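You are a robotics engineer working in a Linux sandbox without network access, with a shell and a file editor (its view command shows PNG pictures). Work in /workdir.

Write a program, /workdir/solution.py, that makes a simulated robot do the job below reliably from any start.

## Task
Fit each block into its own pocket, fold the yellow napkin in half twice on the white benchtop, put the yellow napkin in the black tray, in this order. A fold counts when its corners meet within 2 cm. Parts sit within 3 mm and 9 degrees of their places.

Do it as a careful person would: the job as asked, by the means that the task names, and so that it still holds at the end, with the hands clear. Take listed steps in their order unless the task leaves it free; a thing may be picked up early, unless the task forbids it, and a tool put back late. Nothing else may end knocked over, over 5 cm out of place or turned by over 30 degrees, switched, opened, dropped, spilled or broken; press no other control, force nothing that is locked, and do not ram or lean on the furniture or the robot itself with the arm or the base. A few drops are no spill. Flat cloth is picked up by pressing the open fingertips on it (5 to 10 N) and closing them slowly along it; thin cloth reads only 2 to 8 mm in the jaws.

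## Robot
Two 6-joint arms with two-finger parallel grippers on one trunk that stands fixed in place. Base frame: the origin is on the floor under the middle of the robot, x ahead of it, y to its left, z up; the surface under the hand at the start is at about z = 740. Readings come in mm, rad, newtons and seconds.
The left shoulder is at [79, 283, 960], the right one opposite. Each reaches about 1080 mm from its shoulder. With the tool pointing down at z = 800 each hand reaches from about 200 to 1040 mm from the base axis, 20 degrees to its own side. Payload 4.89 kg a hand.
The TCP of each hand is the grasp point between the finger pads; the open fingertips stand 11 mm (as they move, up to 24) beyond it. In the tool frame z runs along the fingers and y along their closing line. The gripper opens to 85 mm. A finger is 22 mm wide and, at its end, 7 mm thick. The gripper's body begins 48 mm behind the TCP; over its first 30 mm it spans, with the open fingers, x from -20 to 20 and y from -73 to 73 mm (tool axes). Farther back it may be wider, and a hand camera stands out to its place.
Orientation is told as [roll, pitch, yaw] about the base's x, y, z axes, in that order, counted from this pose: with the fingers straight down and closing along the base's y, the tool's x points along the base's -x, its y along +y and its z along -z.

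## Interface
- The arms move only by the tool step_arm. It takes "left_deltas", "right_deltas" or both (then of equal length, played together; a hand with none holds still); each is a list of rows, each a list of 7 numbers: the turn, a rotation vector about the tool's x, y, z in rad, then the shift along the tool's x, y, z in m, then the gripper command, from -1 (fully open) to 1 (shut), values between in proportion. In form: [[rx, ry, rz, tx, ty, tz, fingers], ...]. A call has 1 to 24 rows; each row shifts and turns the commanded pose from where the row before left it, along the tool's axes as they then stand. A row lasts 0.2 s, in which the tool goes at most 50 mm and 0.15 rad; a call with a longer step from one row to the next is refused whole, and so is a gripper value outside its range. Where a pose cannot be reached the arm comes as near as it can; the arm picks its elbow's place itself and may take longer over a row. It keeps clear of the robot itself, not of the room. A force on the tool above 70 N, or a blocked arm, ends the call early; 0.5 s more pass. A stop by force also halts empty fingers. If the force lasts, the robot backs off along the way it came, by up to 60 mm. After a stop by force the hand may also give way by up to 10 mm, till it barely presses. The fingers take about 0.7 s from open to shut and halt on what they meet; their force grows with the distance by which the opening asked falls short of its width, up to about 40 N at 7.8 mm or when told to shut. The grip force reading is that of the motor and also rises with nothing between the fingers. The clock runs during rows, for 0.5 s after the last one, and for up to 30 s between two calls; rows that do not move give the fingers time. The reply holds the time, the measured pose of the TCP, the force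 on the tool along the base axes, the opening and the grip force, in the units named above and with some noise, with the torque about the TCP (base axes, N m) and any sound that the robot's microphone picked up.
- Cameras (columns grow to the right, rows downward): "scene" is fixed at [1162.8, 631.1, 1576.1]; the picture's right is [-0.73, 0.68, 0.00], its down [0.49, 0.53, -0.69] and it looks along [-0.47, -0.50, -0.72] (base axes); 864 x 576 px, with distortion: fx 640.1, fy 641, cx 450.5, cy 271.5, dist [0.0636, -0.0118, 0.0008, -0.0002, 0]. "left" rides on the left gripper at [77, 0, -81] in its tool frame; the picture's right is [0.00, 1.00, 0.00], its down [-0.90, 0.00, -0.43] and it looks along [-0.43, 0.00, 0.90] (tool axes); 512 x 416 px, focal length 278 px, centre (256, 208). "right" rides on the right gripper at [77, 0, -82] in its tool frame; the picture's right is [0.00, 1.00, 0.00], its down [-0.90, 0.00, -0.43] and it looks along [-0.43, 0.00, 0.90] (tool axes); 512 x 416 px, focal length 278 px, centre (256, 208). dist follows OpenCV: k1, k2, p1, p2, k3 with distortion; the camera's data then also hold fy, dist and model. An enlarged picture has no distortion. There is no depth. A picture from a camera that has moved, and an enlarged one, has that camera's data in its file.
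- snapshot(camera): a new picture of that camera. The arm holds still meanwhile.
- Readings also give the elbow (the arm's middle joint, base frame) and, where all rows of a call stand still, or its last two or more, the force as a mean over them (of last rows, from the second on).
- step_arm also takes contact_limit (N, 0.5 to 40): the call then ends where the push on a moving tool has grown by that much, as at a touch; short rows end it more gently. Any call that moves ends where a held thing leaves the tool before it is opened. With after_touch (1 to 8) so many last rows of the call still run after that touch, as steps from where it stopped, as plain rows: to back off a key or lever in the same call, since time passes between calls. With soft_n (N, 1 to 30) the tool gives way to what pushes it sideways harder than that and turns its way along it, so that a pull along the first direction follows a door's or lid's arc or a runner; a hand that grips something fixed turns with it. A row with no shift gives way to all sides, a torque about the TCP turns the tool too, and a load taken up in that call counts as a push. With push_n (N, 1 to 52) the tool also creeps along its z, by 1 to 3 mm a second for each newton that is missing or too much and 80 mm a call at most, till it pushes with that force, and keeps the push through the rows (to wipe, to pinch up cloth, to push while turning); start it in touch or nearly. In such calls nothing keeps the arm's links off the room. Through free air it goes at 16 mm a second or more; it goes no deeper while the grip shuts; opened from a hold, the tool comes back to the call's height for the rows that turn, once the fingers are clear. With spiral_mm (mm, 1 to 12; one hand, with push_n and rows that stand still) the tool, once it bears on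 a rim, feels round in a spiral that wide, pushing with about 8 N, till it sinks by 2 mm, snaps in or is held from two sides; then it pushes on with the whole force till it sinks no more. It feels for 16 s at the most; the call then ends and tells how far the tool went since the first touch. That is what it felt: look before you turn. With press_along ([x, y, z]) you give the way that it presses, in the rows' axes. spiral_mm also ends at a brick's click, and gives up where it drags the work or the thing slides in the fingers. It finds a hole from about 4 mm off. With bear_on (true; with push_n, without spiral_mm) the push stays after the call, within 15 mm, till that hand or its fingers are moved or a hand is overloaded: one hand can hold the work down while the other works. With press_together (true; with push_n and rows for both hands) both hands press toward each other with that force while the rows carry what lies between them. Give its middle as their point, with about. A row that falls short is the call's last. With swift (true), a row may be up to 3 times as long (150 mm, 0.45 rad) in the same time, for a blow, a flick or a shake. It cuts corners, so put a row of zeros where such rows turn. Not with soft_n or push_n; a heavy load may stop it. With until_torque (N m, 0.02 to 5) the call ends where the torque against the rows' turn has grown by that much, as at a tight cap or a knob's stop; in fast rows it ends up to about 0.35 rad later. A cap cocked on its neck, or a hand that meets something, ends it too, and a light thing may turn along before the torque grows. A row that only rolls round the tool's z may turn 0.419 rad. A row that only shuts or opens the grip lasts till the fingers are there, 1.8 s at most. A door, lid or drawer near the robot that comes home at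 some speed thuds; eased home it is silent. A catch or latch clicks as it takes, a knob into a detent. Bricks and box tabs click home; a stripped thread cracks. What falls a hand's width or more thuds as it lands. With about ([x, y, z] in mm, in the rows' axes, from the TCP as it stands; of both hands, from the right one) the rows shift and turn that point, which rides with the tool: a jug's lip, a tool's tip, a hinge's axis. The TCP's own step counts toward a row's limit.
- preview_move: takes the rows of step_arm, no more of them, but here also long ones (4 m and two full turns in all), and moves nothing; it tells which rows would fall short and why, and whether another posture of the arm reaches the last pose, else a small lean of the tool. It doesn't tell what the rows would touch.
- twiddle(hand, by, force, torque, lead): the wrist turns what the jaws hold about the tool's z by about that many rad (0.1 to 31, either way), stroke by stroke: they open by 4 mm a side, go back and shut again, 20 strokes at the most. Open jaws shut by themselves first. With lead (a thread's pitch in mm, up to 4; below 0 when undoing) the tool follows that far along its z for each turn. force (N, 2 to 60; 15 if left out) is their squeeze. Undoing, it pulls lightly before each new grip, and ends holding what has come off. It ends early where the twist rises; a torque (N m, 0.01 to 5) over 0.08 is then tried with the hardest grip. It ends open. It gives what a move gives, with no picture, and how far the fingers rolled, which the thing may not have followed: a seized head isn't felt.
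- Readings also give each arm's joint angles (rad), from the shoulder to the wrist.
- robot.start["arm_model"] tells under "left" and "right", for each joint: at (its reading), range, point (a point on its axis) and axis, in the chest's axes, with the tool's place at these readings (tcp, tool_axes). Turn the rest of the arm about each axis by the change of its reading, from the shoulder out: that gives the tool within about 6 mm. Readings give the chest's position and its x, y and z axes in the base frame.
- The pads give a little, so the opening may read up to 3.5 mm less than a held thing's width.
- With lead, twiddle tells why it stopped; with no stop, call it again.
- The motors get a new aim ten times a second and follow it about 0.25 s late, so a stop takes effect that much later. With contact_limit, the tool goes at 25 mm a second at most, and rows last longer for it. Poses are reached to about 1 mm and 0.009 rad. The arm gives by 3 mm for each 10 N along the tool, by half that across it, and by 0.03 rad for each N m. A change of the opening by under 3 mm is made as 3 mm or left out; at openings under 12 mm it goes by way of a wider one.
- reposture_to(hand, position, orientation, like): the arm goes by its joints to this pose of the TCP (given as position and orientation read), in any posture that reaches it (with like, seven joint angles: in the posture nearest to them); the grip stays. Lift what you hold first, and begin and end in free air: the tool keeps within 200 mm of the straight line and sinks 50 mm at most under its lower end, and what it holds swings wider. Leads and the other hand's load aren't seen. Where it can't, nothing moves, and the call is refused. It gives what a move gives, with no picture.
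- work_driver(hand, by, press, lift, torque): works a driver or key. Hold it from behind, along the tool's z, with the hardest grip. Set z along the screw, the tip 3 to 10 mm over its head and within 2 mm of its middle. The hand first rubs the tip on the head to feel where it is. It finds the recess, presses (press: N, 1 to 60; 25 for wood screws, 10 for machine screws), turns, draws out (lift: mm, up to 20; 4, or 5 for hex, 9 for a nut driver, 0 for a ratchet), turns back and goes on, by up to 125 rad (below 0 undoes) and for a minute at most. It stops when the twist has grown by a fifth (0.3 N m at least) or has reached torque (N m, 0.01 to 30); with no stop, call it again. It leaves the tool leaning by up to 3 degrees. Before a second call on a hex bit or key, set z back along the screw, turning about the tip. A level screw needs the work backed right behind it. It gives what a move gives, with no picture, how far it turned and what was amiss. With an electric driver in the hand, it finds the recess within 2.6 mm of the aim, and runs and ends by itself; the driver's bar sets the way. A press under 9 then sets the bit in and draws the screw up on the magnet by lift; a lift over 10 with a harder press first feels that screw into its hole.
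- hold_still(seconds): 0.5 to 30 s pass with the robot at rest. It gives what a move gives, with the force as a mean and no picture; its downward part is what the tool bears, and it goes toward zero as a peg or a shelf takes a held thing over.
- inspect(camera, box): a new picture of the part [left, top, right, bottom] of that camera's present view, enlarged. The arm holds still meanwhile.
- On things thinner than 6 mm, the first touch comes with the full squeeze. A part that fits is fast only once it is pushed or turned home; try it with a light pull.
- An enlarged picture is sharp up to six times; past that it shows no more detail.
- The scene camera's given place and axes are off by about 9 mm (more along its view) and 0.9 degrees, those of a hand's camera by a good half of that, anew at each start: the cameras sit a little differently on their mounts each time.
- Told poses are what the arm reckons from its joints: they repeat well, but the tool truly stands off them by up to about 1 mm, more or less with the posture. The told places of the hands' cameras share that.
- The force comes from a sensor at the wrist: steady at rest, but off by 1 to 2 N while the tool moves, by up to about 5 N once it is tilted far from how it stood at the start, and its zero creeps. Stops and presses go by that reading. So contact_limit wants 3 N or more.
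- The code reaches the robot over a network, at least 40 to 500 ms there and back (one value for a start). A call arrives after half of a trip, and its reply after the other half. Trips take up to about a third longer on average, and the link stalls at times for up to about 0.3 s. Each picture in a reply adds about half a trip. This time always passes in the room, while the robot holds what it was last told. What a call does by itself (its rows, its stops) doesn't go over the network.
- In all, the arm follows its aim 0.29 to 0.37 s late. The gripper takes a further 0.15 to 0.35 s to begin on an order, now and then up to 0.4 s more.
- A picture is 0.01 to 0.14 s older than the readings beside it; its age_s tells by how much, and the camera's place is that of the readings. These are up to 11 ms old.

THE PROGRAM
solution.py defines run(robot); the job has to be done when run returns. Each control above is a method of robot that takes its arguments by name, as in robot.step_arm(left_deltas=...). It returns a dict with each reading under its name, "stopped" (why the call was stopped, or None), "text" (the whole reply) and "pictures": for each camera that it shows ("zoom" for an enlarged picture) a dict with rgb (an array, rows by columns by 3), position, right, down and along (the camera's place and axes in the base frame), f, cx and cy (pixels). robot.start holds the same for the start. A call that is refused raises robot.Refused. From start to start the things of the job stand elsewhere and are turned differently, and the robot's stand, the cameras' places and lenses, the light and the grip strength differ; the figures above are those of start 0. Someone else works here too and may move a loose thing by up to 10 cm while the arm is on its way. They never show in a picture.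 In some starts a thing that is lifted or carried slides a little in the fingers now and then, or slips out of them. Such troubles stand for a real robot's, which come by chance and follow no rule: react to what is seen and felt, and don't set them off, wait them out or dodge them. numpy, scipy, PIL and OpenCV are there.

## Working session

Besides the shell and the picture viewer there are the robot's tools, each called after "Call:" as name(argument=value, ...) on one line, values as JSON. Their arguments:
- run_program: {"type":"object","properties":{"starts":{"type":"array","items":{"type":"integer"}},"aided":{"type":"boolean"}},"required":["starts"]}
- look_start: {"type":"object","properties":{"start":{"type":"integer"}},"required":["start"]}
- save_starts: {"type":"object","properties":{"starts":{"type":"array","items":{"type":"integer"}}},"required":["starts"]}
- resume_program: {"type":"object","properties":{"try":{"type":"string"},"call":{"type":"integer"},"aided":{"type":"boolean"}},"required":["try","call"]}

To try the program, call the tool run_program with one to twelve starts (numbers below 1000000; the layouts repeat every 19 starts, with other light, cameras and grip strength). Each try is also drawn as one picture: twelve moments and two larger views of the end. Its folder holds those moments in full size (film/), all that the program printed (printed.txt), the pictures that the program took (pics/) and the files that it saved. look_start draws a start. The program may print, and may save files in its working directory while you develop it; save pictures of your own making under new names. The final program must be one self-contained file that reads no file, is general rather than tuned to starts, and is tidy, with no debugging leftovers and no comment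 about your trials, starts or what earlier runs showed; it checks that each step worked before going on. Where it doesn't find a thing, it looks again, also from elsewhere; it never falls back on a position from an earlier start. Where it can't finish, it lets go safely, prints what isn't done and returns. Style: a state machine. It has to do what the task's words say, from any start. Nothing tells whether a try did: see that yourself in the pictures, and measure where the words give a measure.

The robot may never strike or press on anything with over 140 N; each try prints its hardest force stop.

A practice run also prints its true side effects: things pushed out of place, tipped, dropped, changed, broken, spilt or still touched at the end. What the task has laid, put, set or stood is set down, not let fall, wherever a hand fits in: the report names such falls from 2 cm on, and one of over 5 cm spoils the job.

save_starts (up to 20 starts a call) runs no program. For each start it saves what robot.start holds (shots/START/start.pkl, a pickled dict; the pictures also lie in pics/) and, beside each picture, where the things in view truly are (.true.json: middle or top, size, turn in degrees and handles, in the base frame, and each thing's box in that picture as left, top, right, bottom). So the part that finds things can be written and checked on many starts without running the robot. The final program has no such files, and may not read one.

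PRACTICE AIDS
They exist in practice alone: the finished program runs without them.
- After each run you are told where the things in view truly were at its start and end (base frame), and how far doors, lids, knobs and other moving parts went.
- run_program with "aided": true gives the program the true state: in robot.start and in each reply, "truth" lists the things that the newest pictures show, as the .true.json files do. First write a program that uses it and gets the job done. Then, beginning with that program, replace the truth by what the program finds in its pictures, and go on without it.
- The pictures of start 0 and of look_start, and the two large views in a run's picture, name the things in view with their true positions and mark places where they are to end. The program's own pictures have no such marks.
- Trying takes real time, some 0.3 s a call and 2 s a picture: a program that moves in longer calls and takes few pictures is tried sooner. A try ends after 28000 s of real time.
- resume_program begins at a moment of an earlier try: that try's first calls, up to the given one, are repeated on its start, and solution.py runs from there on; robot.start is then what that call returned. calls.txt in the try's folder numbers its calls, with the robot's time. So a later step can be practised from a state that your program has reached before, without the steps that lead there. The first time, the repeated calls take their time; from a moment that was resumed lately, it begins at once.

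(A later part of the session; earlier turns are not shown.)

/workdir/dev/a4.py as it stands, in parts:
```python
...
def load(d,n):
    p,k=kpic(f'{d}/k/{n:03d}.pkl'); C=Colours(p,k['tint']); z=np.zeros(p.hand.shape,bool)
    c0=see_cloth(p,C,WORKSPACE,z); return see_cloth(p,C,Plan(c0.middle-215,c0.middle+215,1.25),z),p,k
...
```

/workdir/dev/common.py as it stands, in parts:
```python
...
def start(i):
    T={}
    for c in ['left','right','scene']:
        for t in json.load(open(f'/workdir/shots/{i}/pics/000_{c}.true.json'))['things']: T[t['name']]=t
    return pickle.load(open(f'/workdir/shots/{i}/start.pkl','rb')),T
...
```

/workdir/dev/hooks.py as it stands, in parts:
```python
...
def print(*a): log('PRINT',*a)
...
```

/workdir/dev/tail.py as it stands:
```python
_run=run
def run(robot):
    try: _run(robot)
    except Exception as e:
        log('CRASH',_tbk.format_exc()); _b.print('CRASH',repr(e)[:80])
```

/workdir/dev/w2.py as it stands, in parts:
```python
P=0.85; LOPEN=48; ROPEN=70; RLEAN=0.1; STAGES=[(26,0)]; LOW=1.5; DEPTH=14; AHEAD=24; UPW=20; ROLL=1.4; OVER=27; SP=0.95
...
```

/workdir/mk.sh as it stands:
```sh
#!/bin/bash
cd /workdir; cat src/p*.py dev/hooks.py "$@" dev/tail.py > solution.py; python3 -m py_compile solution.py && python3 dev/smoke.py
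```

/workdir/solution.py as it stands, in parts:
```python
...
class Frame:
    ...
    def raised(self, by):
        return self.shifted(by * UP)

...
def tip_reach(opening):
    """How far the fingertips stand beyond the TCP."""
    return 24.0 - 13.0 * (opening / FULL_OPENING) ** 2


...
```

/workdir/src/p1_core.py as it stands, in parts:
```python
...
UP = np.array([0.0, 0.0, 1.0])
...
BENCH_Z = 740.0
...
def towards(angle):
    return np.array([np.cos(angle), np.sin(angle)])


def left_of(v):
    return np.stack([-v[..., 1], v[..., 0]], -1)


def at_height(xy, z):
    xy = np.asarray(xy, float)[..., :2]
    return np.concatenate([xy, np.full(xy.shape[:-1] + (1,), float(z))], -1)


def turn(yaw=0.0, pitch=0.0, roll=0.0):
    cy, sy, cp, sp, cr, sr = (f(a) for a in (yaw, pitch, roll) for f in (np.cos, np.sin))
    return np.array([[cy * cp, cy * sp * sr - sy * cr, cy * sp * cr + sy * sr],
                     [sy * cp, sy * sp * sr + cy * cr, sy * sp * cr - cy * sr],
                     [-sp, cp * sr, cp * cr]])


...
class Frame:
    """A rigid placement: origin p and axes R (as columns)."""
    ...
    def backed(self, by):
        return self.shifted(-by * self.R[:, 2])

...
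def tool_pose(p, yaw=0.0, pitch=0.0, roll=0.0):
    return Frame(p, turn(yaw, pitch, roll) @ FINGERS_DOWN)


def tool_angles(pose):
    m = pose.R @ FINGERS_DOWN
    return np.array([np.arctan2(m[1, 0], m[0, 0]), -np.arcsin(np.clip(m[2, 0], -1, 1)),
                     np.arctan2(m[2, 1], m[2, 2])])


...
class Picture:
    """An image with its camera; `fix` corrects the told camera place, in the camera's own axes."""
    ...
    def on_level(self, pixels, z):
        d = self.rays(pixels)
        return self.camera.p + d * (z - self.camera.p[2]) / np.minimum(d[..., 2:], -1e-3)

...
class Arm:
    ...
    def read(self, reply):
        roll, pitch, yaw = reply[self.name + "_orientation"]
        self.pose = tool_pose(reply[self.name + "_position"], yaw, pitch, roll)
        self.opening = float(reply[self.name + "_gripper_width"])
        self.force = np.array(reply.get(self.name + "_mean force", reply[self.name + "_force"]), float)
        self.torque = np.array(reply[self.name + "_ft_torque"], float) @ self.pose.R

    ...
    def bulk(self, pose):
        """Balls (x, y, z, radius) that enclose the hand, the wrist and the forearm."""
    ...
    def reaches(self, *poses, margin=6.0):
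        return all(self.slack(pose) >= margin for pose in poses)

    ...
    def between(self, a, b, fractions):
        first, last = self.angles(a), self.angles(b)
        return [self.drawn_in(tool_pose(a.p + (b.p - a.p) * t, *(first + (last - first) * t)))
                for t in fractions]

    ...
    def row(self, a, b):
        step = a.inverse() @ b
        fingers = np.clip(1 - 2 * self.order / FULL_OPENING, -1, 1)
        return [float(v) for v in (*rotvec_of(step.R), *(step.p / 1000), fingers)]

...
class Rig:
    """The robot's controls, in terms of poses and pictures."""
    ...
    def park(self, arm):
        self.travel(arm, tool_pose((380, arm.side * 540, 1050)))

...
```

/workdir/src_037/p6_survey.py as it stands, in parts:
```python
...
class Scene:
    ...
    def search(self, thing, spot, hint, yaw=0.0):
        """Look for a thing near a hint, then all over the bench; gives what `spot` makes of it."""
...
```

View /workdir/v/a.png

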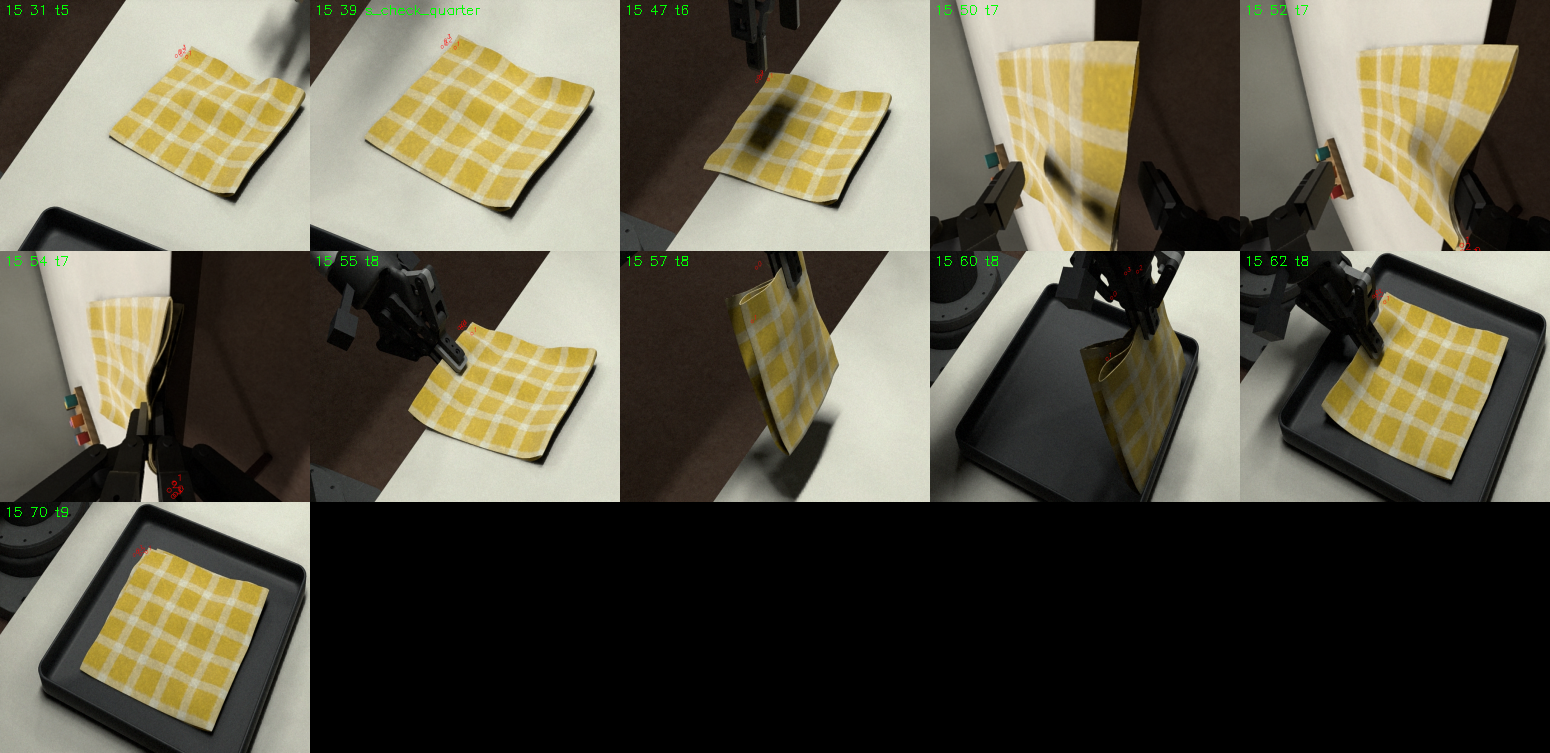

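```bash
cd /workdir
cat > dev/pr.py <<'E'
def scoop_axes(inward,p,roll=0.0):
    a=at_height(inward,0); z=a*np.sin(p)-UP*np.cos(p); n=(a*np.cos(p)+UP*np.sin(p))*np.cos(roll)+at_height(left_of(inward),0)*np.sin(roll)
    return np.column_stack([np.cross(-n,z),-n,z])
def run(robot):
    rig=Rig(robot); out=[]; rig.park(rig.left); rig.park(rig.right)
    for arm in rig.arms:
      for front in (225,275,375):
        for hd,y,flip in product((0,30,55,75),(-250,-130,0,130),(0,1)):
            h=-arm.side*np.radians(hd); yy=-arm.side*y
            A=scoop_axes(towards(h),0.9)@turn(np.pi*flip); goal=Frame(np.array([front-20,yy,BENCH_Z-35])-scoop_axes(towards(h),0.9)[:,1]*35,A).backed(15)
            if not arm.reaches(goal): out.append((arm.name,front,hd,y,flip,'model',None)); continue
            mid=tool_pose((front+130,yy,900),tool_angles(goal)[0]) 
            ps=[arm.pose]+arm.between(arm.pose,mid,(.33,.66,1))+arm.between(mid,goal,(.25,.5,.75,1))
            try: t=robot.preview_move(**{arm.name+'_deltas':[arm.row(a,b) for a,b in zip(ps,ps[1:])]})['text']
            except robot.Refused as e: t='REF '+str(e)
            out.append((arm.name,front,hd,y,flip,t,arm.bulk(goal)))
      break
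    _pk.dump(out,open('prev.pkl','wb'))
E
./mk.sh dev/pr.py; ls shots/5/pics
```

```text
CRASH AttributeError("'Robot' object has no attribute 'preview_move'")

[2 0s/0]   step_arm 11  r p[380.00000000000006, -540.0, 1050.0] a[0.0, -0.0, 0.0] f[0.0, 0.0, 0.0] t0.00 w85.1 
[2 0s/0] CRASH Traceback (most recent call last):
  File "/workdir/solution.py", line 2532, in run
    try: _run(robot)
         ~~~~^^^^^^^
  File "/workdir/solution.py", line 2525, in run
    try: t=robot.preview_move(**{arm.name+'_deltas':[arm.row(a,b) for a,b in zip(ps,ps[1:])]})['text']
           ^^^^^^^^^^^^^^^^^^
AttributeError: 'Robot' object has no attribute 'preview_move'


000_left.json
000_left.png
000_left.true.json
000_right.json
000_right.png
000_right.true.json
000_scene.json
000_scene.png
000_scene.true.json
```

Call:
run_program(starts=[5], aided=true)

```text
start 5: the program ran to its end; ended at 30 s after 70 calls; force stops 0; side effects: none; picture: runs/069_start5/film.png
truly, at the start (base frame, mm): block board middle [712.0, 170.0, 750.0], turned 179.0 degrees; square block middle [273.0, 109.0, 761.0], turned 13.0 degrees; round block middle [459.0, 83.0, 761.0], turned 120.0 degrees; hexagonal block middle [398.0, 334.0, 761.0], turned 124.0 degrees; triangular block middle [338.0, 54.0, 761.0], turned -58.0 degrees; oblong block middle [328.0, -7.0, 761.0], turned -22.0 degrees; half-round block middle [262.0, 196.0, 761.0], turned 167.0 degrees; pentagonal block middle [383.0, 488.0, 761.0], turned -90.0 degrees; oval block middle [334.0, 259.0, 761.0], turned 21.0 degrees; trapezoid block middle [329.0, 120.0, 761.0], turned 78.0 degrees; yellow napkin middle [517.0, -167.0, 762.0], its own corners [[509.0, -72.0, 741.0], [464.0, -155.0, 741.0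], [586.0, -299.0, 741.0], [590.0, -95.0, 742.0]], 28% lying open; white benchtop top [575.0, -100.0, 740.0], turned -90.0 degrees; kit tray top [420.0, -435.0, 744.0], turned -90.0 degrees
truly, at the end (base frame, mm): block board middle [712.0, 170.0, 750.0], turned 179.0 degrees; round block middle [459.0, 83.0, 761.0], turned 120.0 degrees; hexagonal block middle [398.0, 334.0, 761.0], turned 124.0 degrees; pentagonal block middle [383.0, 488.0, 761.0], turned -90.0 degrees; oval block middle [334.0, 259.0, 761.0], turned 21.0 degrees; yellow napkin middle [517.0, -167.0, 762.0], its own corners [[509.0, -72.0, 741.0], [464.0, -155.0, 741.0], [586.0, -299.0, 741.0], [590.0, -95.0, 742.0]], 28% lying open; white benchtop top [575.0, -100.0, 740.0], turned -90.0 degrees; kit tray top [420.0, -435.0, 744.0], turned -90.0 degrees; black tray middle [420.0, -435.0, 755.0], turned -90.0 degrees
```

```bash
cd /workdir; python3 - <<'E'
import pickle,glob,re,collections
f=glob.glob('runs/069_*/**/prev.pkl',recursive=True)[0]
out=pickle.load(open(f,'rb'))
c=collections.Counter(re.sub(r'[\d.]+','#',o[5])[:230] for o in out)
for k,v in c.most_common(5): print(v,repr(k))
for front in (225,275,375):
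  for flip in (0,1):
    print(front,'flip',flip,' | '.join('hd%d '%hd+''.join(('m' if o[5]=='model' else 'Y' if 'every row is in reach' in o[5] else '-') for o in out if o[1]==front and o[2]==hd and o[4]==flip) for hd in (0,30,55,75)))
E
```

```text
28 'model'
24 "left hand would fall short: row # (row #: the arm would meet the robot's body; short by # mm and # rad; no clear posture reaches the last pose from here; it does with the tool turned by [#, #, #] rad about the base axes)"
12 "left hand would fall short: row #, # (row #: the arm would meet the robot's body; short by # mm and # rad; no clear posture reaches the last pose from here)"
11 "left hand would fall short: row # (row #: the arm would meet the robot's body; short by # mm and # rad; no clear posture reaches the last pose from here; it does with the tool turned by [#, #, -#] rad about the base axes)"
4 "left hand would fall short: row # (row #: the arm would meet the robot's body; short by # mm and # rad; no clear posture reaches the last pose from here; it does with the tool turned by [-#, #, -#] rad about the base axes)"
225 flip 0 hd0 m--- | hd30 ---- | hd55 mm-- | hd75 mm--
225 flip 1 hd0 m--- | hd30 ---- | hd55 mm-- | hd75 mm--
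275 flip 0 hd0 m--- | hd30 m--- | hd55 mm-- | hd75 mm--
275 flip 1 hd0 m--- | hd30 m--- | hd55 mm-- | hd75 mm--
375 flip 0 hd0 ---- | hd30 m--- | hd55 m--- | hd75 m-YY
375 flip 1 hd0 ---- | hd30 m--- | hd55 m--- | hd75 m-YY
```

View /workdir/shots/5/pics/000_scene.png

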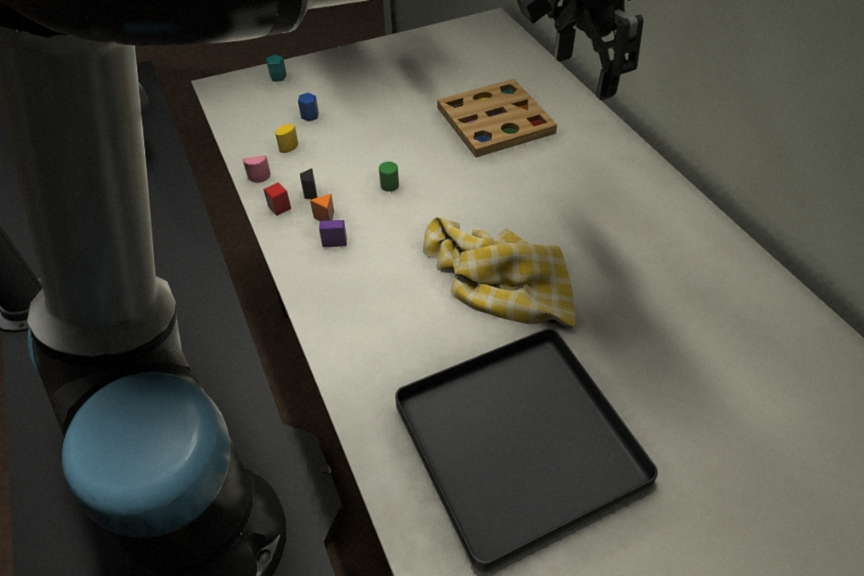

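```bash
cd /workdir; cat > dev/q5.py <<'E'
import pickle,re,numpy as np
exec(open('src/p1_core.py').read())
st=pickle.load(open('shots/5/start.pkl','rb')); P=Picture(st['pictures']['scene']); print(P.camera.p)
for z in (740,770,797):
    print(z,np.int32(P.on_level(np.array([(150,62),(200,220),(285,422),(320,440),(340,505),(322,545),(192,82),(390,570)]),z)[:,:2]).tolist())
out=pickle.load(open(__import__('glob').glob('runs/069_*/**/prev.pkl',recursive=True)[0],'rb'))
for o in out:
    if o[1]==375 and o[4]==0 and o[6] is not None:
        b=o[6][11:]; m=re.search(r'short by ([\d.]+) mm',o[5]); t=re.search(r'turned by (\[.*?\])',o[5])
        print(o[2],o[3],m and m.group(1),t and t.group(1),'wc',np.int32(b[0,:3]).tolist(),'mid',np.int32(b[2,:3]).tolist(),'root',np.int32(b[6,:3]).tolist(),'elbow',np.int32(b[-1,:3]).tolist())
E
python3 dev/q5.py
```

```text
[ 160.4 -764.4 1514.8]
740 [[153, 701], [146, 158], [164, -269], [196, -312], [191, -403], [157, -439], [218, 583], [215, -497]]
770 [[154, 645], [146, 122], [164, -288], [195, -330], [189, -417], [157, -451], [216, 531], [213, -507]]
797 [[154, 594], [147, 90], [164, -305], [194, -346], [188, -430], [157, -462], [214, 484], [211, -517]]
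0 -250 6.0 None wc [175, 250, 892] mid [114, 266, 814] root [149, 395, 814] elbow [464, 309, 1032]
0 -130 21.0 [-0.122, -0.192, -0.14] wc [175, 130, 892] mid [121, 180, 824] root [212, 277, 824] elbow [323, 174, 1186]
0 0 13.0 [-0.122, 0.192, -0.14] wc [175, 0, 892] mid [130, 68, 835] root [242, 142, 835] elbow [240, 143, 1227]
0 130 5.0 [-0.122, 0.192, -0.14] wc [175, -130, 892] mid [137, -50, 844] root [257, 7, 844] elbow [206, 115, 1217]
30 -130 27.0 [-0.14, -0.227, 0.0] wc [199, 219, 892] mid [141, 243, 814] root [191, 367, 814] elbow [428, 271, 1111]
30 0 25.0 [0.0, 0.209, -0.14] wc [199, 89, 892] mid [154, 134, 814] root [249, 229, 814] elbow [307, 170, 1198]
30 130 22.0 [0.0, 0.209, -0.14] wc [199, -40, 892] mid [163, 15, 817] root [275, 88, 817] elbow [248, 129, 1206]
55 -130 30.0 [-0.209, -0.157, 0.0] wc [251, 277, 892] mid [172, 280, 831] root [179, 414, 831] elbow [458, 401, 1105]
55 0 14.0 [-0.209, -0.017, -0.14] wc [251, 147, 892] mid [195, 181, 816] root [265, 295, 816] elbow [364, 235, 1190]
55 130 8.0 [-0.209, -0.017, -0.14] wc [251, 17, 892] mid [209, 62, 814] root [307, 153, 814] elbow [295, 166, 1205]
75 -130 13.0 [-0.209, 0.07, -0.14] wc [308, 303, 892] mid [211, 296, 868] root [202, 430, 868] elbow [408, 444, 1201]
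75 0 None None wc [308, 173, 892] mid [234, 203, 831] root [285, 327, 831] elbow [377, 289, 1210]
75 130 None None wc [308, 43, 892] mid [254, 87, 820] root [339, 191, 820] elbow [324, 203, 1212]
```

```bash
cd /workdir; cat > dev/pr.py <<'E'
def scoop_axes(inward,p,roll=0.0):
    a=at_height(inward,0); z=a*np.sin(p)-UP*np.cos(p); n=(a*np.cos(p)+UP*np.sin(p))*np.cos(roll)+at_height(left_of(inward),0)*np.sin(roll)
    return np.column_stack([np.cross(-n,z),-n,z])
def run(robot):
    rig=Rig(robot); out=[]; rig.park(rig.left); rig.park(rig.right); arm=rig.right
    for front in (225,275,375,425,475):
        for p,y,flip in product((0.42,0.52,0.65,0.8,0.95),(-220,-100,20,140),(0,1)):
            A=scoop_axes(towards(0),p); o=min(85,(20+23*np.cos(p))/np.sin(p))
            goal=Frame(np.array([front-32,y,BENCH_Z-6])+22*A[:,2]-A[:,1]*o/2,A@turn(np.pi*flip)).backed(tip_reach(o))
            if not arm.reaches(goal): out.append((front,p,y,flip,'model',None)); continue
            mid=tool_pose((front+130,y,900),tool_angles(goal)[0]); arm.order=o
            ps=[arm.pose]+arm.between(arm.pose,mid,(.33,.66,1))+arm.between(mid,goal.raised(60),(.5,1))+[goal]
            try: t=robot.preview_move(**{arm.name+'_deltas':[arm.row(a,b) for a,b in zip(ps,ps[1:])]})['text']
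            except robot.Refused as e: t='REF '+str(e)
            out.append((front,p,y,flip,t,arm.bulk(goal)))
    _pk.dump(out,open('prev.pkl','wb'))
E
cat src/p*.py dev/hooks.py dev/pr.py dev/tail.py > solution.py; python3 -m py_compile solution.py
```

```text
(no output)
```

Call:
run_program(starts=[5], aided=true)

```text
start 5: the program ran to its end; ended at 68 s after 184 calls; force stops 0; side effects: none; picture: runs/070_start5/film.png
truly, at the start (base frame, mm): block board middle [712.0, 170.0, 750.0], turned 179.0 degrees; square block middle [273.0, 109.0, 761.0], turned 13.0 degrees; round block middle [459.0, 83.0, 761.0], turned 120.0 degrees; hexagonal block middle [398.0, 334.0, 761.0], turned 124.0 degrees; triangular block middle [338.0, 54.0, 761.0], turned -58.0 degrees; oblong block middle [328.0, -7.0, 761.0], turned -22.0 degrees; half-round block middle [262.0, 196.0, 761.0], turned 167.0 degrees; pentagonal block middle [383.0, 488.0, 761.0], turned -90.0 degrees; oval block middle [334.0, 259.0, 761.0], turned 21.0 degrees; trapezoid block middle [329.0, 120.0, 761.0], turned 78.0 degrees; yellow napkin middle [517.0, -167.0, 762.0], its own corners [[509.0, -72.0, 741.0], [464.0, -155.0, 741.0], [586.0, -299.0, 741.0], [590.0, -95.0, 742.0]], 28% lying open; white benchtop top [575.0, -100.0, 740.0], turned -90.0 degrees; kit tray top [420.0, -435.0, 744.0], turned -90.0 degrees
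truly, at the end (base frame, mm): block board middle [712.0, 170.0, 750.0], turned 179.0 degrees; round block middle [459.0, 83.0, 761.0], turned 120.0 degrees; hexagonal block middle [398.0, 334.0, 761.0], turned 124.0 degrees; pentagonal block middle [383.0, 488.0, 761.0], turned -90.0 degrees; oval block middle [334.0, 259.0, 761.0], turned 21.0 degrees; yellow napkin middle [517.0, -167.0, 762.0], its own corners [[509.0, -72.0, 741.0], [464.0, -155.0, 741.0], [586.0, -299.0, 741.0], [590.0, -95.0, 742.0]], 28% lying open; white benchtop top [575.0, -100.0, 740.0], turned -90.0 degrees; kit tray top [420.0, -435.0, 744.0], turned -90.0 degrees; black tray middle [420.0, -435.0, 755.0], turned -90.0 degrees
```

```bash
cd /workdir; python3 - <<'E'
import pickle,glob,re,collections,numpy as np
f=glob.glob('runs/070_*/**/prev.pkl',recursive=True)[0]
out=pickle.load(open(f,'rb'))
def s(o):
    if o[4]=='model': return ' m'
    if 'every row is in reach' in o[4]: return ' Y'
    m=re.findall(r'short by ([\d.]+) mm',o[4]); return '%2d'%max(map(float,m)) if m else ' ?'
for front in (225,275,375,425,475):
  for flip in (0,1):
    print(front,'flip',flip,' | '.join('p%.2f '%p+' '.join(s(o) for o in out if o[0]==front and o[1]==p and o[3]==flip) for p in (0.42,0.52,0.65,0.8,0.95)))
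for o in out:
    if o[0] in(225,275) and o[1]<0.6 and o[3]==0 and o[5] is not None: b=o[5][11:]; print(o[:3],s(o),np.int32(b[[0,2,6],:3]).tolist())
E
```

```text
225 flip 0 p0.42  m 58 58 58 | p0.52  m 61 60 60 | p0.65  m  9  9  9 | p0.80  m 20 20 20 | p0.95  m 31 31 31
225 flip 1 p0.42  m 58 58 58 | p0.52  m 61 60 60 | p0.65  m  9  9  8 | p0.80  m 20 20 20 | p0.95  m 31 31 31
275 flip 0 p0.42  m  Y  Y  Y | p0.52  m  Y  Y  Y | p0.65  m 20 20 19 | p0.80  m 51 51 50 | p0.95 90  7  7  7
275 flip 1 p0.42  m  Y  Y  Y | p0.52  m  Y  Y  Y | p0.65  m 20 20 19 | p0.80  m 51 51 50 | p0.95 90  7  7  7
375 flip 0 p0.42  Y  Y  Y  Y | p0.52  Y  Y  Y  Y | p0.65  7  Y  Y  Y | p0.80 23  Y  Y  Y | p0.95 37 37 24 12
375 flip 1 p0.42  Y  Y  Y  Y | p0.52  Y  Y  Y  Y | p0.65  7  Y  Y  Y | p0.80 23  Y  Y  Y | p0.95 37 37 24 12
425 flip 0 p0.42  Y  Y  Y  Y | p0.52  Y  Y  Y  Y | p0.65  Y  Y  Y  Y | p0.80 12  Y  Y  Y | p0.95  4 42 31 21
425 flip 1 p0.42  Y  Y  Y  Y | p0.52  Y  Y  Y  Y | p0.65  Y  Y  Y  Y | p0.80 12  Y  Y  Y | p0.95  4 42 31 21
475 flip 0 p0.42  Y  Y  Y  Y | p0.52  Y  Y  Y  Y | p0.65  Y  Y  Y  Y | p0.80  Y  Y  Y  Y | p0.95 32 26 11  Y
475 flip 1 p0.42  Y  Y  Y  Y | p0.52  Y  Y  Y  Y | p0.65  Y  Y  Y  Y | p0.80  Y  Y  Y  Y | p0.95 32 26 11  Y
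(225, 0.42, -100) 58 [[137, -100, 962], [78, -176, 935], [184, -258, 935]]
(225, 0.42, 20) 58 [[137, 20, 962], [92, -66, 942], [211, -128, 942]]
(225, 0.42, 140) 58 [[137, 140, 962], [101, 48, 946], [225, -1, 946]]
(225, 0.52, -100) 61 [[112, -100, 955], [59, -179, 925], [170, -253, 925]]
(225, 0.52, 20) 60 [[112, 20, 955], [72, -68, 932], [194, -123, 932]]
(225, 0.52, 140) 60 [[112, 140, 955], [80, 47, 937], [206, 3, 937]]
(275, 0.42, -100)  Y [[187, -100, 962], [120, -167, 932], [215, -261, 932]]
(275, 0.42, 20)  Y [[187, 20, 962], [134, -61, 938], [246, -134, 938]]
(275, 0.42, 140)  Y [[187, 140, 962], [144, 52, 942], [264, -7, 942]]
(275, 0.52, -100)  Y [[162, -100, 955], [100, -170, 920], [201, -258, 920]]
(275, 0.52, 20)  Y [[162, 20, 955], [113, -62, 927], [229, -130, 927]]
(275, 0.52, 140)  Y [[162, 140, 955], [122, 50, 933], [245, -3, 933]]
```

```bash
cd /workdir
cat src/p6_survey.py; sed -n 378,408p src/p1_core.py; cat dev/smoke.py
```

```text
# ---------------------------------------------------------------- what is known of the bench

SIDEWAYS = -np.pi / 2


class Scene:
    """Where things stand, and the looking with the left hand's camera that finds it out."""

    def __init__(self, rig):
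        self.rig, self.arm = rig, rig.left
        self.tints = {name: bench_tint(picture) for name, picture in rig.lens.items()}
        self.board = self.tray = self.front = self.napkin = None
        self.loose, self.seated = {}, set()

    def blocks(self, but=None):
        frames = {**self.loose, **{shape: shape.seat(self.board) for shape in self.seated}}
        return {shape: frame for shape, frame in frames.items() if shape is not but}

    def obstacles(self, but=None):
        """Points on the hard things that stand on the bench."""
        points = [frame.carry(BLOCK_POINTS[shape]) for shape, frame in self.blocks(but).items()]
        return np.vstack([self.board.carry(BOARD_POINTS), self.tray.carry(TRAY_POINTS), *points])

    def napkin_points(self):
        return at_height(self.napkin.plan.places[::3, ::3][self.napkin.depth[::3, ::3] > 6], BENCH_Z + 22)

    def look(self, points=None):
        picture = self.rig.view(self.arm, points)
        return picture, Colours(picture, self.tints[self.arm.name])

    def look_from(self, pose, points=None):
        self.rig.travel(self.arm, self.arm.drawn_in(pose))
        return self.look(points)

    def hint(self, spot):
        picture = self.rig.overview()
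        return spot(picture, Colours(picture, self.tints["scene"]))

    def search(self, thing, spot, hint, yaw=0.0):
        """Look for a thing near a hint, then all over the bench; gives what `spot` makes of it."""
        sides = (350, 100, 550, -150) if yaw == 0 else (-50, -250, 200, 450)
        places = [(x, y) for y in sides for x in (620, 850, 420)]
        if hint is not None:
            places = [hint[:2], hint[:2] - (60, 0)] + places
        for place in places:
            found = spot(*self.look_from(self.arm.facing(at_height(place, BENCH_Z), 400, yaw)))
            if found is not None:
                return found
        raise Trouble(f"{thing} is nowhere to be seen")

    # The fixed things

    def find_board(self):
        def spot(picture, colours):
            fits = [fit_board(picture, guess, {shape: shape.seat(guess) for shape in self.seated},
                              freedoms((5, 5, 5), (0.01, 0.01, 0.06)), (6, 4, 2.5, 1.5, 1))
                    for guess in (self.board, spot_board(picture, colours)) if guess is not None]
            fit = max(fits, key=lambda fit: fit.support, default=None)
            if fit is None or fit.support < 0.4:
                return None
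            return Frame(at_height(fit.frame.p, BENCH_Z + BOARD_HEIGHT), turn(fit.frame.yaw))

        hint = self.board or self.hint(spot_board)
        self.board = self.search("the board", spot, hint and hint.p)

    def track_board(self, picture, blocks):
        """Follow the board, which may have been nudged; False if the picture does not show it clearly."""
        near, far = (fit_board(picture, self.board, blocks, on_level(reaches[0], 0.05), reaches)
                     for reaches in ((4, 2.5, 1.5, 1), (12, 8, 5, 3, 1.5, 1)))
        fit = far if far.support > near.support + 0.1 else near
        if fit.support > 0.35:
            self.board = fit.frame
        return fit.support > 0.35

    def calibrate(self):
        """Find how the camera truly sits on the hand, from several views of the board."""
        arm, middle = self.arm, self.board.p
        azimuth = arm.posture(tool_pose(middle)).azimuth
        poses = [arm.facing(middle + (-170, y, 0), 330, 0.0) for y in (140, -110)]
        poses += [arm.facing(middle, distance, azimuth + swing)
                  for swing, distance in ((0, 260), (1.5, 170), (0, 170), (-1.5, 170))]
        sightings = []
        for pose in poses:
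            picture, _ = self.look_from(pose, self.board.carry(BOARD_CORNERS * 1.25))
            fit = fit_board(picture, self.board, {}, freedoms((8, 8, 8), (0.015, 0.015, 0.04)), (14, 9, 6, 4, 2.5, 1.5, 1))
            if fit.support > 0.45:
                sightings.append((picture, fit.matches))
        if len(sightings) < 5:
            raise Trouble("the board was not made out in enough views")
        fix, board, residue = camera_fix(sightings, self.board)
        if residue > 0.35:
            raise Trouble("the views of the board disagree")
        arm.fix, self.board = fix, board

    def find_front(self):
        x = max((self.hint(bench_front) or 0) + 40, 380)
        self.front = self.search("the bench's front edge", bench_front, np.array([x, 100]))

    def spot_tray(self, picture, colours):
        return track_tray(picture, colours, self.tray, morph(yellowness(colours) > 0.15, cv2.MORPH_DILATE, 4))

    def find_tray(self):
        hint = self.tray or self.hint(spot_tray)
        self.tray = self.search("the tray", self.spot_tray, hint and hint.p + (0, 170, 0), SIDEWAYS)

    # The blocks

    def hiding(self, picture, shape, frame):
        """Where other blocks stand in front of one."""
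        distance = length(frame.p - picture.camera.p)
        return blocks_mask(picture, {s: f for s, f in self.blocks(shape).items() if length(f.p - picture.camera.p) < distance})

    def shows_seated(self, picture, colours, shape):
        """Whether a picture shows a block down in its pocket. The pocket's floor has the block's colour too."""
        seat = shape.seat(self.board)
        hidden = self.hiding(picture, shape, seat)
        whole = picture.outline_mask(seat.carry(shape.corners))
        pocket, top = (picture.outline_mask(self.board.carry(at_height(rim, 0))) for rim in (grown(shape.rim, 1.5), BOARD_OUTLINE))
        proud = whole & top & ~pocket & ~hidden & ~picture.hand
        own = colours.of_block(shape, 0, 1) if shape.colour else colours.saturation < 0.15
        if proud.sum() <= 0.12 * whole.sum() or own[proud].mean() < 0.35:
            return False
        fit = fit_block(picture, shape, seat, freedoms((1, 1, 4), (0.03, 0.03, 0.05)), (4, 2, 1), hidden, inner=True)
        return fit.support > 0.42 and length(fit.frame.p - seat.p) < 3.0 and fit.frame.lean < 0.09

    def check_pockets(self):
        """Look at the board from several sides to see which blocks sit in their pockets."""
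        self.find_board()
        azimuth = self.arm.posture(tool_pose(self.board.p)).azimuth
        found = set()
        for swing, ahead in ((0.0, 100), (1.2, 100), (-1.2, 100), (0.6, 30)):
            pose = self.arm.facing(self.board.p - ahead * at_height(towards(azimuth + swing), 0), 210, azimuth + swing)
            picture, colours = self.look_from(pose, self.board.carry(prism(BOARD_OUTLINE * 1.1, -BOARD_HEIGHT, 30)))
            self.track_board(picture, self.blocks())
            found |= {shape for shape in SHAPES if shape not in found and self.shows_seated(picture, colours, shape)}
            if swing and found >= self.seated or len(found) == len(SHAPES):
                break
        self.seated = found
        self.loose = {shape: frame for shape, frame in self.loose.items() if shape not in found}

    def find_blocks(self):
        """Find the blocks whose places are not known, looking from as many places as it takes."""
        wanted = [shape for shape in SHAPES if shape not in self.blocks()]
        near = [(self.front + x, y) for x in (70, 250) for y in (390, 130)]
        wider = [(self.front + x, y) for y in (600, -120, 260) for x in (40, 220, 400)]
        best = {}
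        for count, place in enumerate(near + [self.board.p[:2] - (70, 0)] + wider):
            enough = 0.75 if count < 5 else 0.55
            wanted = [shape for shape in wanted if shape not in best or best[shape].support < enough]
            if not wanted:
                break
            picture, colours = self.look_from(self.arm.facing(at_height(place, BENCH_Z), 270, 0.0))
            middle = picture.on_level(picture.size * (0.5, 0.4), BENCH_Z)
            for shape in wanted:
                fit = find_block(picture, colours, shape, self.board, middle, 380, self.blocks())
                if fit and (shape not in best or fit.support > best[shape].support):
                    best[shape] = fit
        self.loose.update({shape: fit.frame for shape, fit in best.items()})

    def track(self, shape, least):
        """Look closely at a loose block; gives its frame, or None if it is no longer where it was."""
        frame = self.loose[shape]
        picture, colours = self.look(frame.carry(shape.corners * 1.8))
        hidden = self.hiding(picture, shape, frame)
        fit = fit_block(picture, shape, frame, on_level(3, 0.1 * (shape.ways < 8)), (4, 2, 1), hidden)
        return fit.frame if fit.support * colour_share(picture, colours, shape, fit.frame, hidden) > least else None

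    def refind(self, shape):
        """Look for a block round the place where it was; it counts as lost if it isn't there."""
        last = self.loose.pop(shape)
        pose = self.arm.facing(at_height(last.p, BENCH_Z) - (30, 0, 0), 210, 0.0)
        fit = find_block(*self.look_from(pose), shape, self.board, last.p, 170, self.blocks())
        if fit and fit.support > 0.55:
            self.loose[shape] = fit.frame

    # The napkin

    def spot_napkin(self, picture, colours, plan=WORKSPACE):
        excluded = blocks_mask(picture, self.blocks()) | picture.outline_mask(self.board.carry(BOARD_CORNERS * 1.02))
        return see_cloth(picture, colours, plan, excluded)

    def find_napkin(self, hint=None):
        """See the whole napkin from above, and the tray too if it shows."""
        def spot(picture, colours):
            self.tray = self.spot_tray(picture, colours) or self.tray
            return self.spot_napkin(picture, colours)

        if hint is None:
            hint = getattr(self.napkin or self.hint(self.spot_napkin), "middle", None)
        rough = self.search("the napkin", spot, hint, SIDEWAYS)
        for distance, yaw, ahead in ((430, SIDEWAYS, 50), (500, SIDEWAYS, 90), (470, 0.0, 70), (520, -0.8, 70), (None, 0, 0)):
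            if rough.whole:
                box = prism(rough.outline + 30 * unit(rough.outline - rough.middle), BENCH_Z, BENCH_Z + 30)
                reach = np.ptp(rough.outline, axis=0) / 2 + 40
                cloth = self.spot_napkin(*self.look(box), Plan(rough.middle - reach, rough.middle + reach, 1.25))
                if cloth and cloth.whole:
                    self.napkin = cloth
                    return cloth
            if distance:
                target = at_height(rough.middle - ahead * towards(yaw), BENCH_Z)
                rough = spot(*self.look_from(self.arm.facing(target, distance, yaw))) or rough
        raise Trouble("part of the napkin stays hidden")
                arm.read(reply)
        return reply

    def play(self, rows, **options):
        """Play rows for one or both hands; gives the reason of a stop, or None."""
        for first in range(0, len(next(iter(rows.values()))), 24):
            part = {arm.name + "_deltas": own[first:first + 24] for arm, own in rows.items()}
            reply = self.call("step_arm", **part, **options)
            if reply["stopped"]:
                return reply["stopped"]
        return None

    def plan_rows(self, paths, step):
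        """Rows through each hand's way points; the hands pass their way points together."""
        here = {arm: arm.pose for arm in paths}
        rows = {arm: [] for arm in paths}
        steps = np.broadcast_to(step, len(next(iter(paths.values()))))
        for goals, step in zip(zip(*paths.values()), steps):
            legs = dict(zip(paths, goals))
            count = max(1, int(np.ceil(max(a.rows_needed(here[a], g, step) for a, g in legs.items()))))
            for _ in range(30):
                fractions = np.arange(1, count + 1) / count
                poses = {a: [here[a]] + a.between(here[a], g, fractions) for a, g in legs.items()}
                new = {a: [a.row(p, q) for p, q in zip(own, own[1:])] for a, own in poses.items()}
                every = np.vstack(list(new.values()))
                if length(every[:, :3]).max() < 0.149 and length(every[:, 3:6]).max() < 0.0495:
                    break
                count += 1 + count // 5
            for arm in paths:
                rows[arm] += new[arm]
                here[arm] = poses[arm][-1]
# crude offline smoke test: kinematic robot that always returns the start pictures
import pickle,runpy,os,numpy as np,tempfile
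from scipy.spatial.transform import Rotation as Ro
S=pickle.load(open('/workdir/shots/3/start.pkl','rb')); os.chdir(tempfile.mkdtemp())
import json; TR=json.load(open('/workdir/shots/3/pics/000_scene.true.json'))['things']
class Stop(BaseException): pass
class Robot:
    class Refused(Exception): pass
    start=S; n=0
    def __init__(s): s.r={k:v for k,v in S.items() if k!='pictures'}; s.r.update(stopped=None,text='')
    def tick(s):
        s.n+=1
        if s.n>12: raise Stop
    def step_arm(s,**kw):
        s.tick()
        for a in('left','right'):
            D=np.diag([-1.,1,-1]); R=Ro.from_euler('xyz',s.r[a+'_orientation']).as_matrix()@D; p=np.array(s.r[a+'_position'],float)
            for row in kw.get(a+'_deltas',[]): p=p+R@np.array(row[3:6])*1000; R=R@Ro.from_rotvec(row[:3]).as_matrix()
            s.r[a+'_position']=p.tolist(); s.r[a+'_orientation']=Ro.from_matrix(R@D).as_euler('xyz').tolist()
        return dict(s.r)
    def hold_still(s,seconds): return dict(s.r)
    def snapshot(s,camera): s.tick(); return dict(pictures={camera:S['pictures'][camera]},text='',stopped=None,truth=TR)
    def inspect(s,camera,box): s.tick(); return dict(pictures={'zoom':S['pictures'][camera]},text='',stopped=None,truth=TR)
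G=runpy.run_path("/workdir/solution.py")
try: G["run"](Robot())
except Stop: print('smoke ok')
if os.path.exists('log.txt') and 'CRASH' in open('log.txt').read(): print(open('log.txt').read()[-500:])
```

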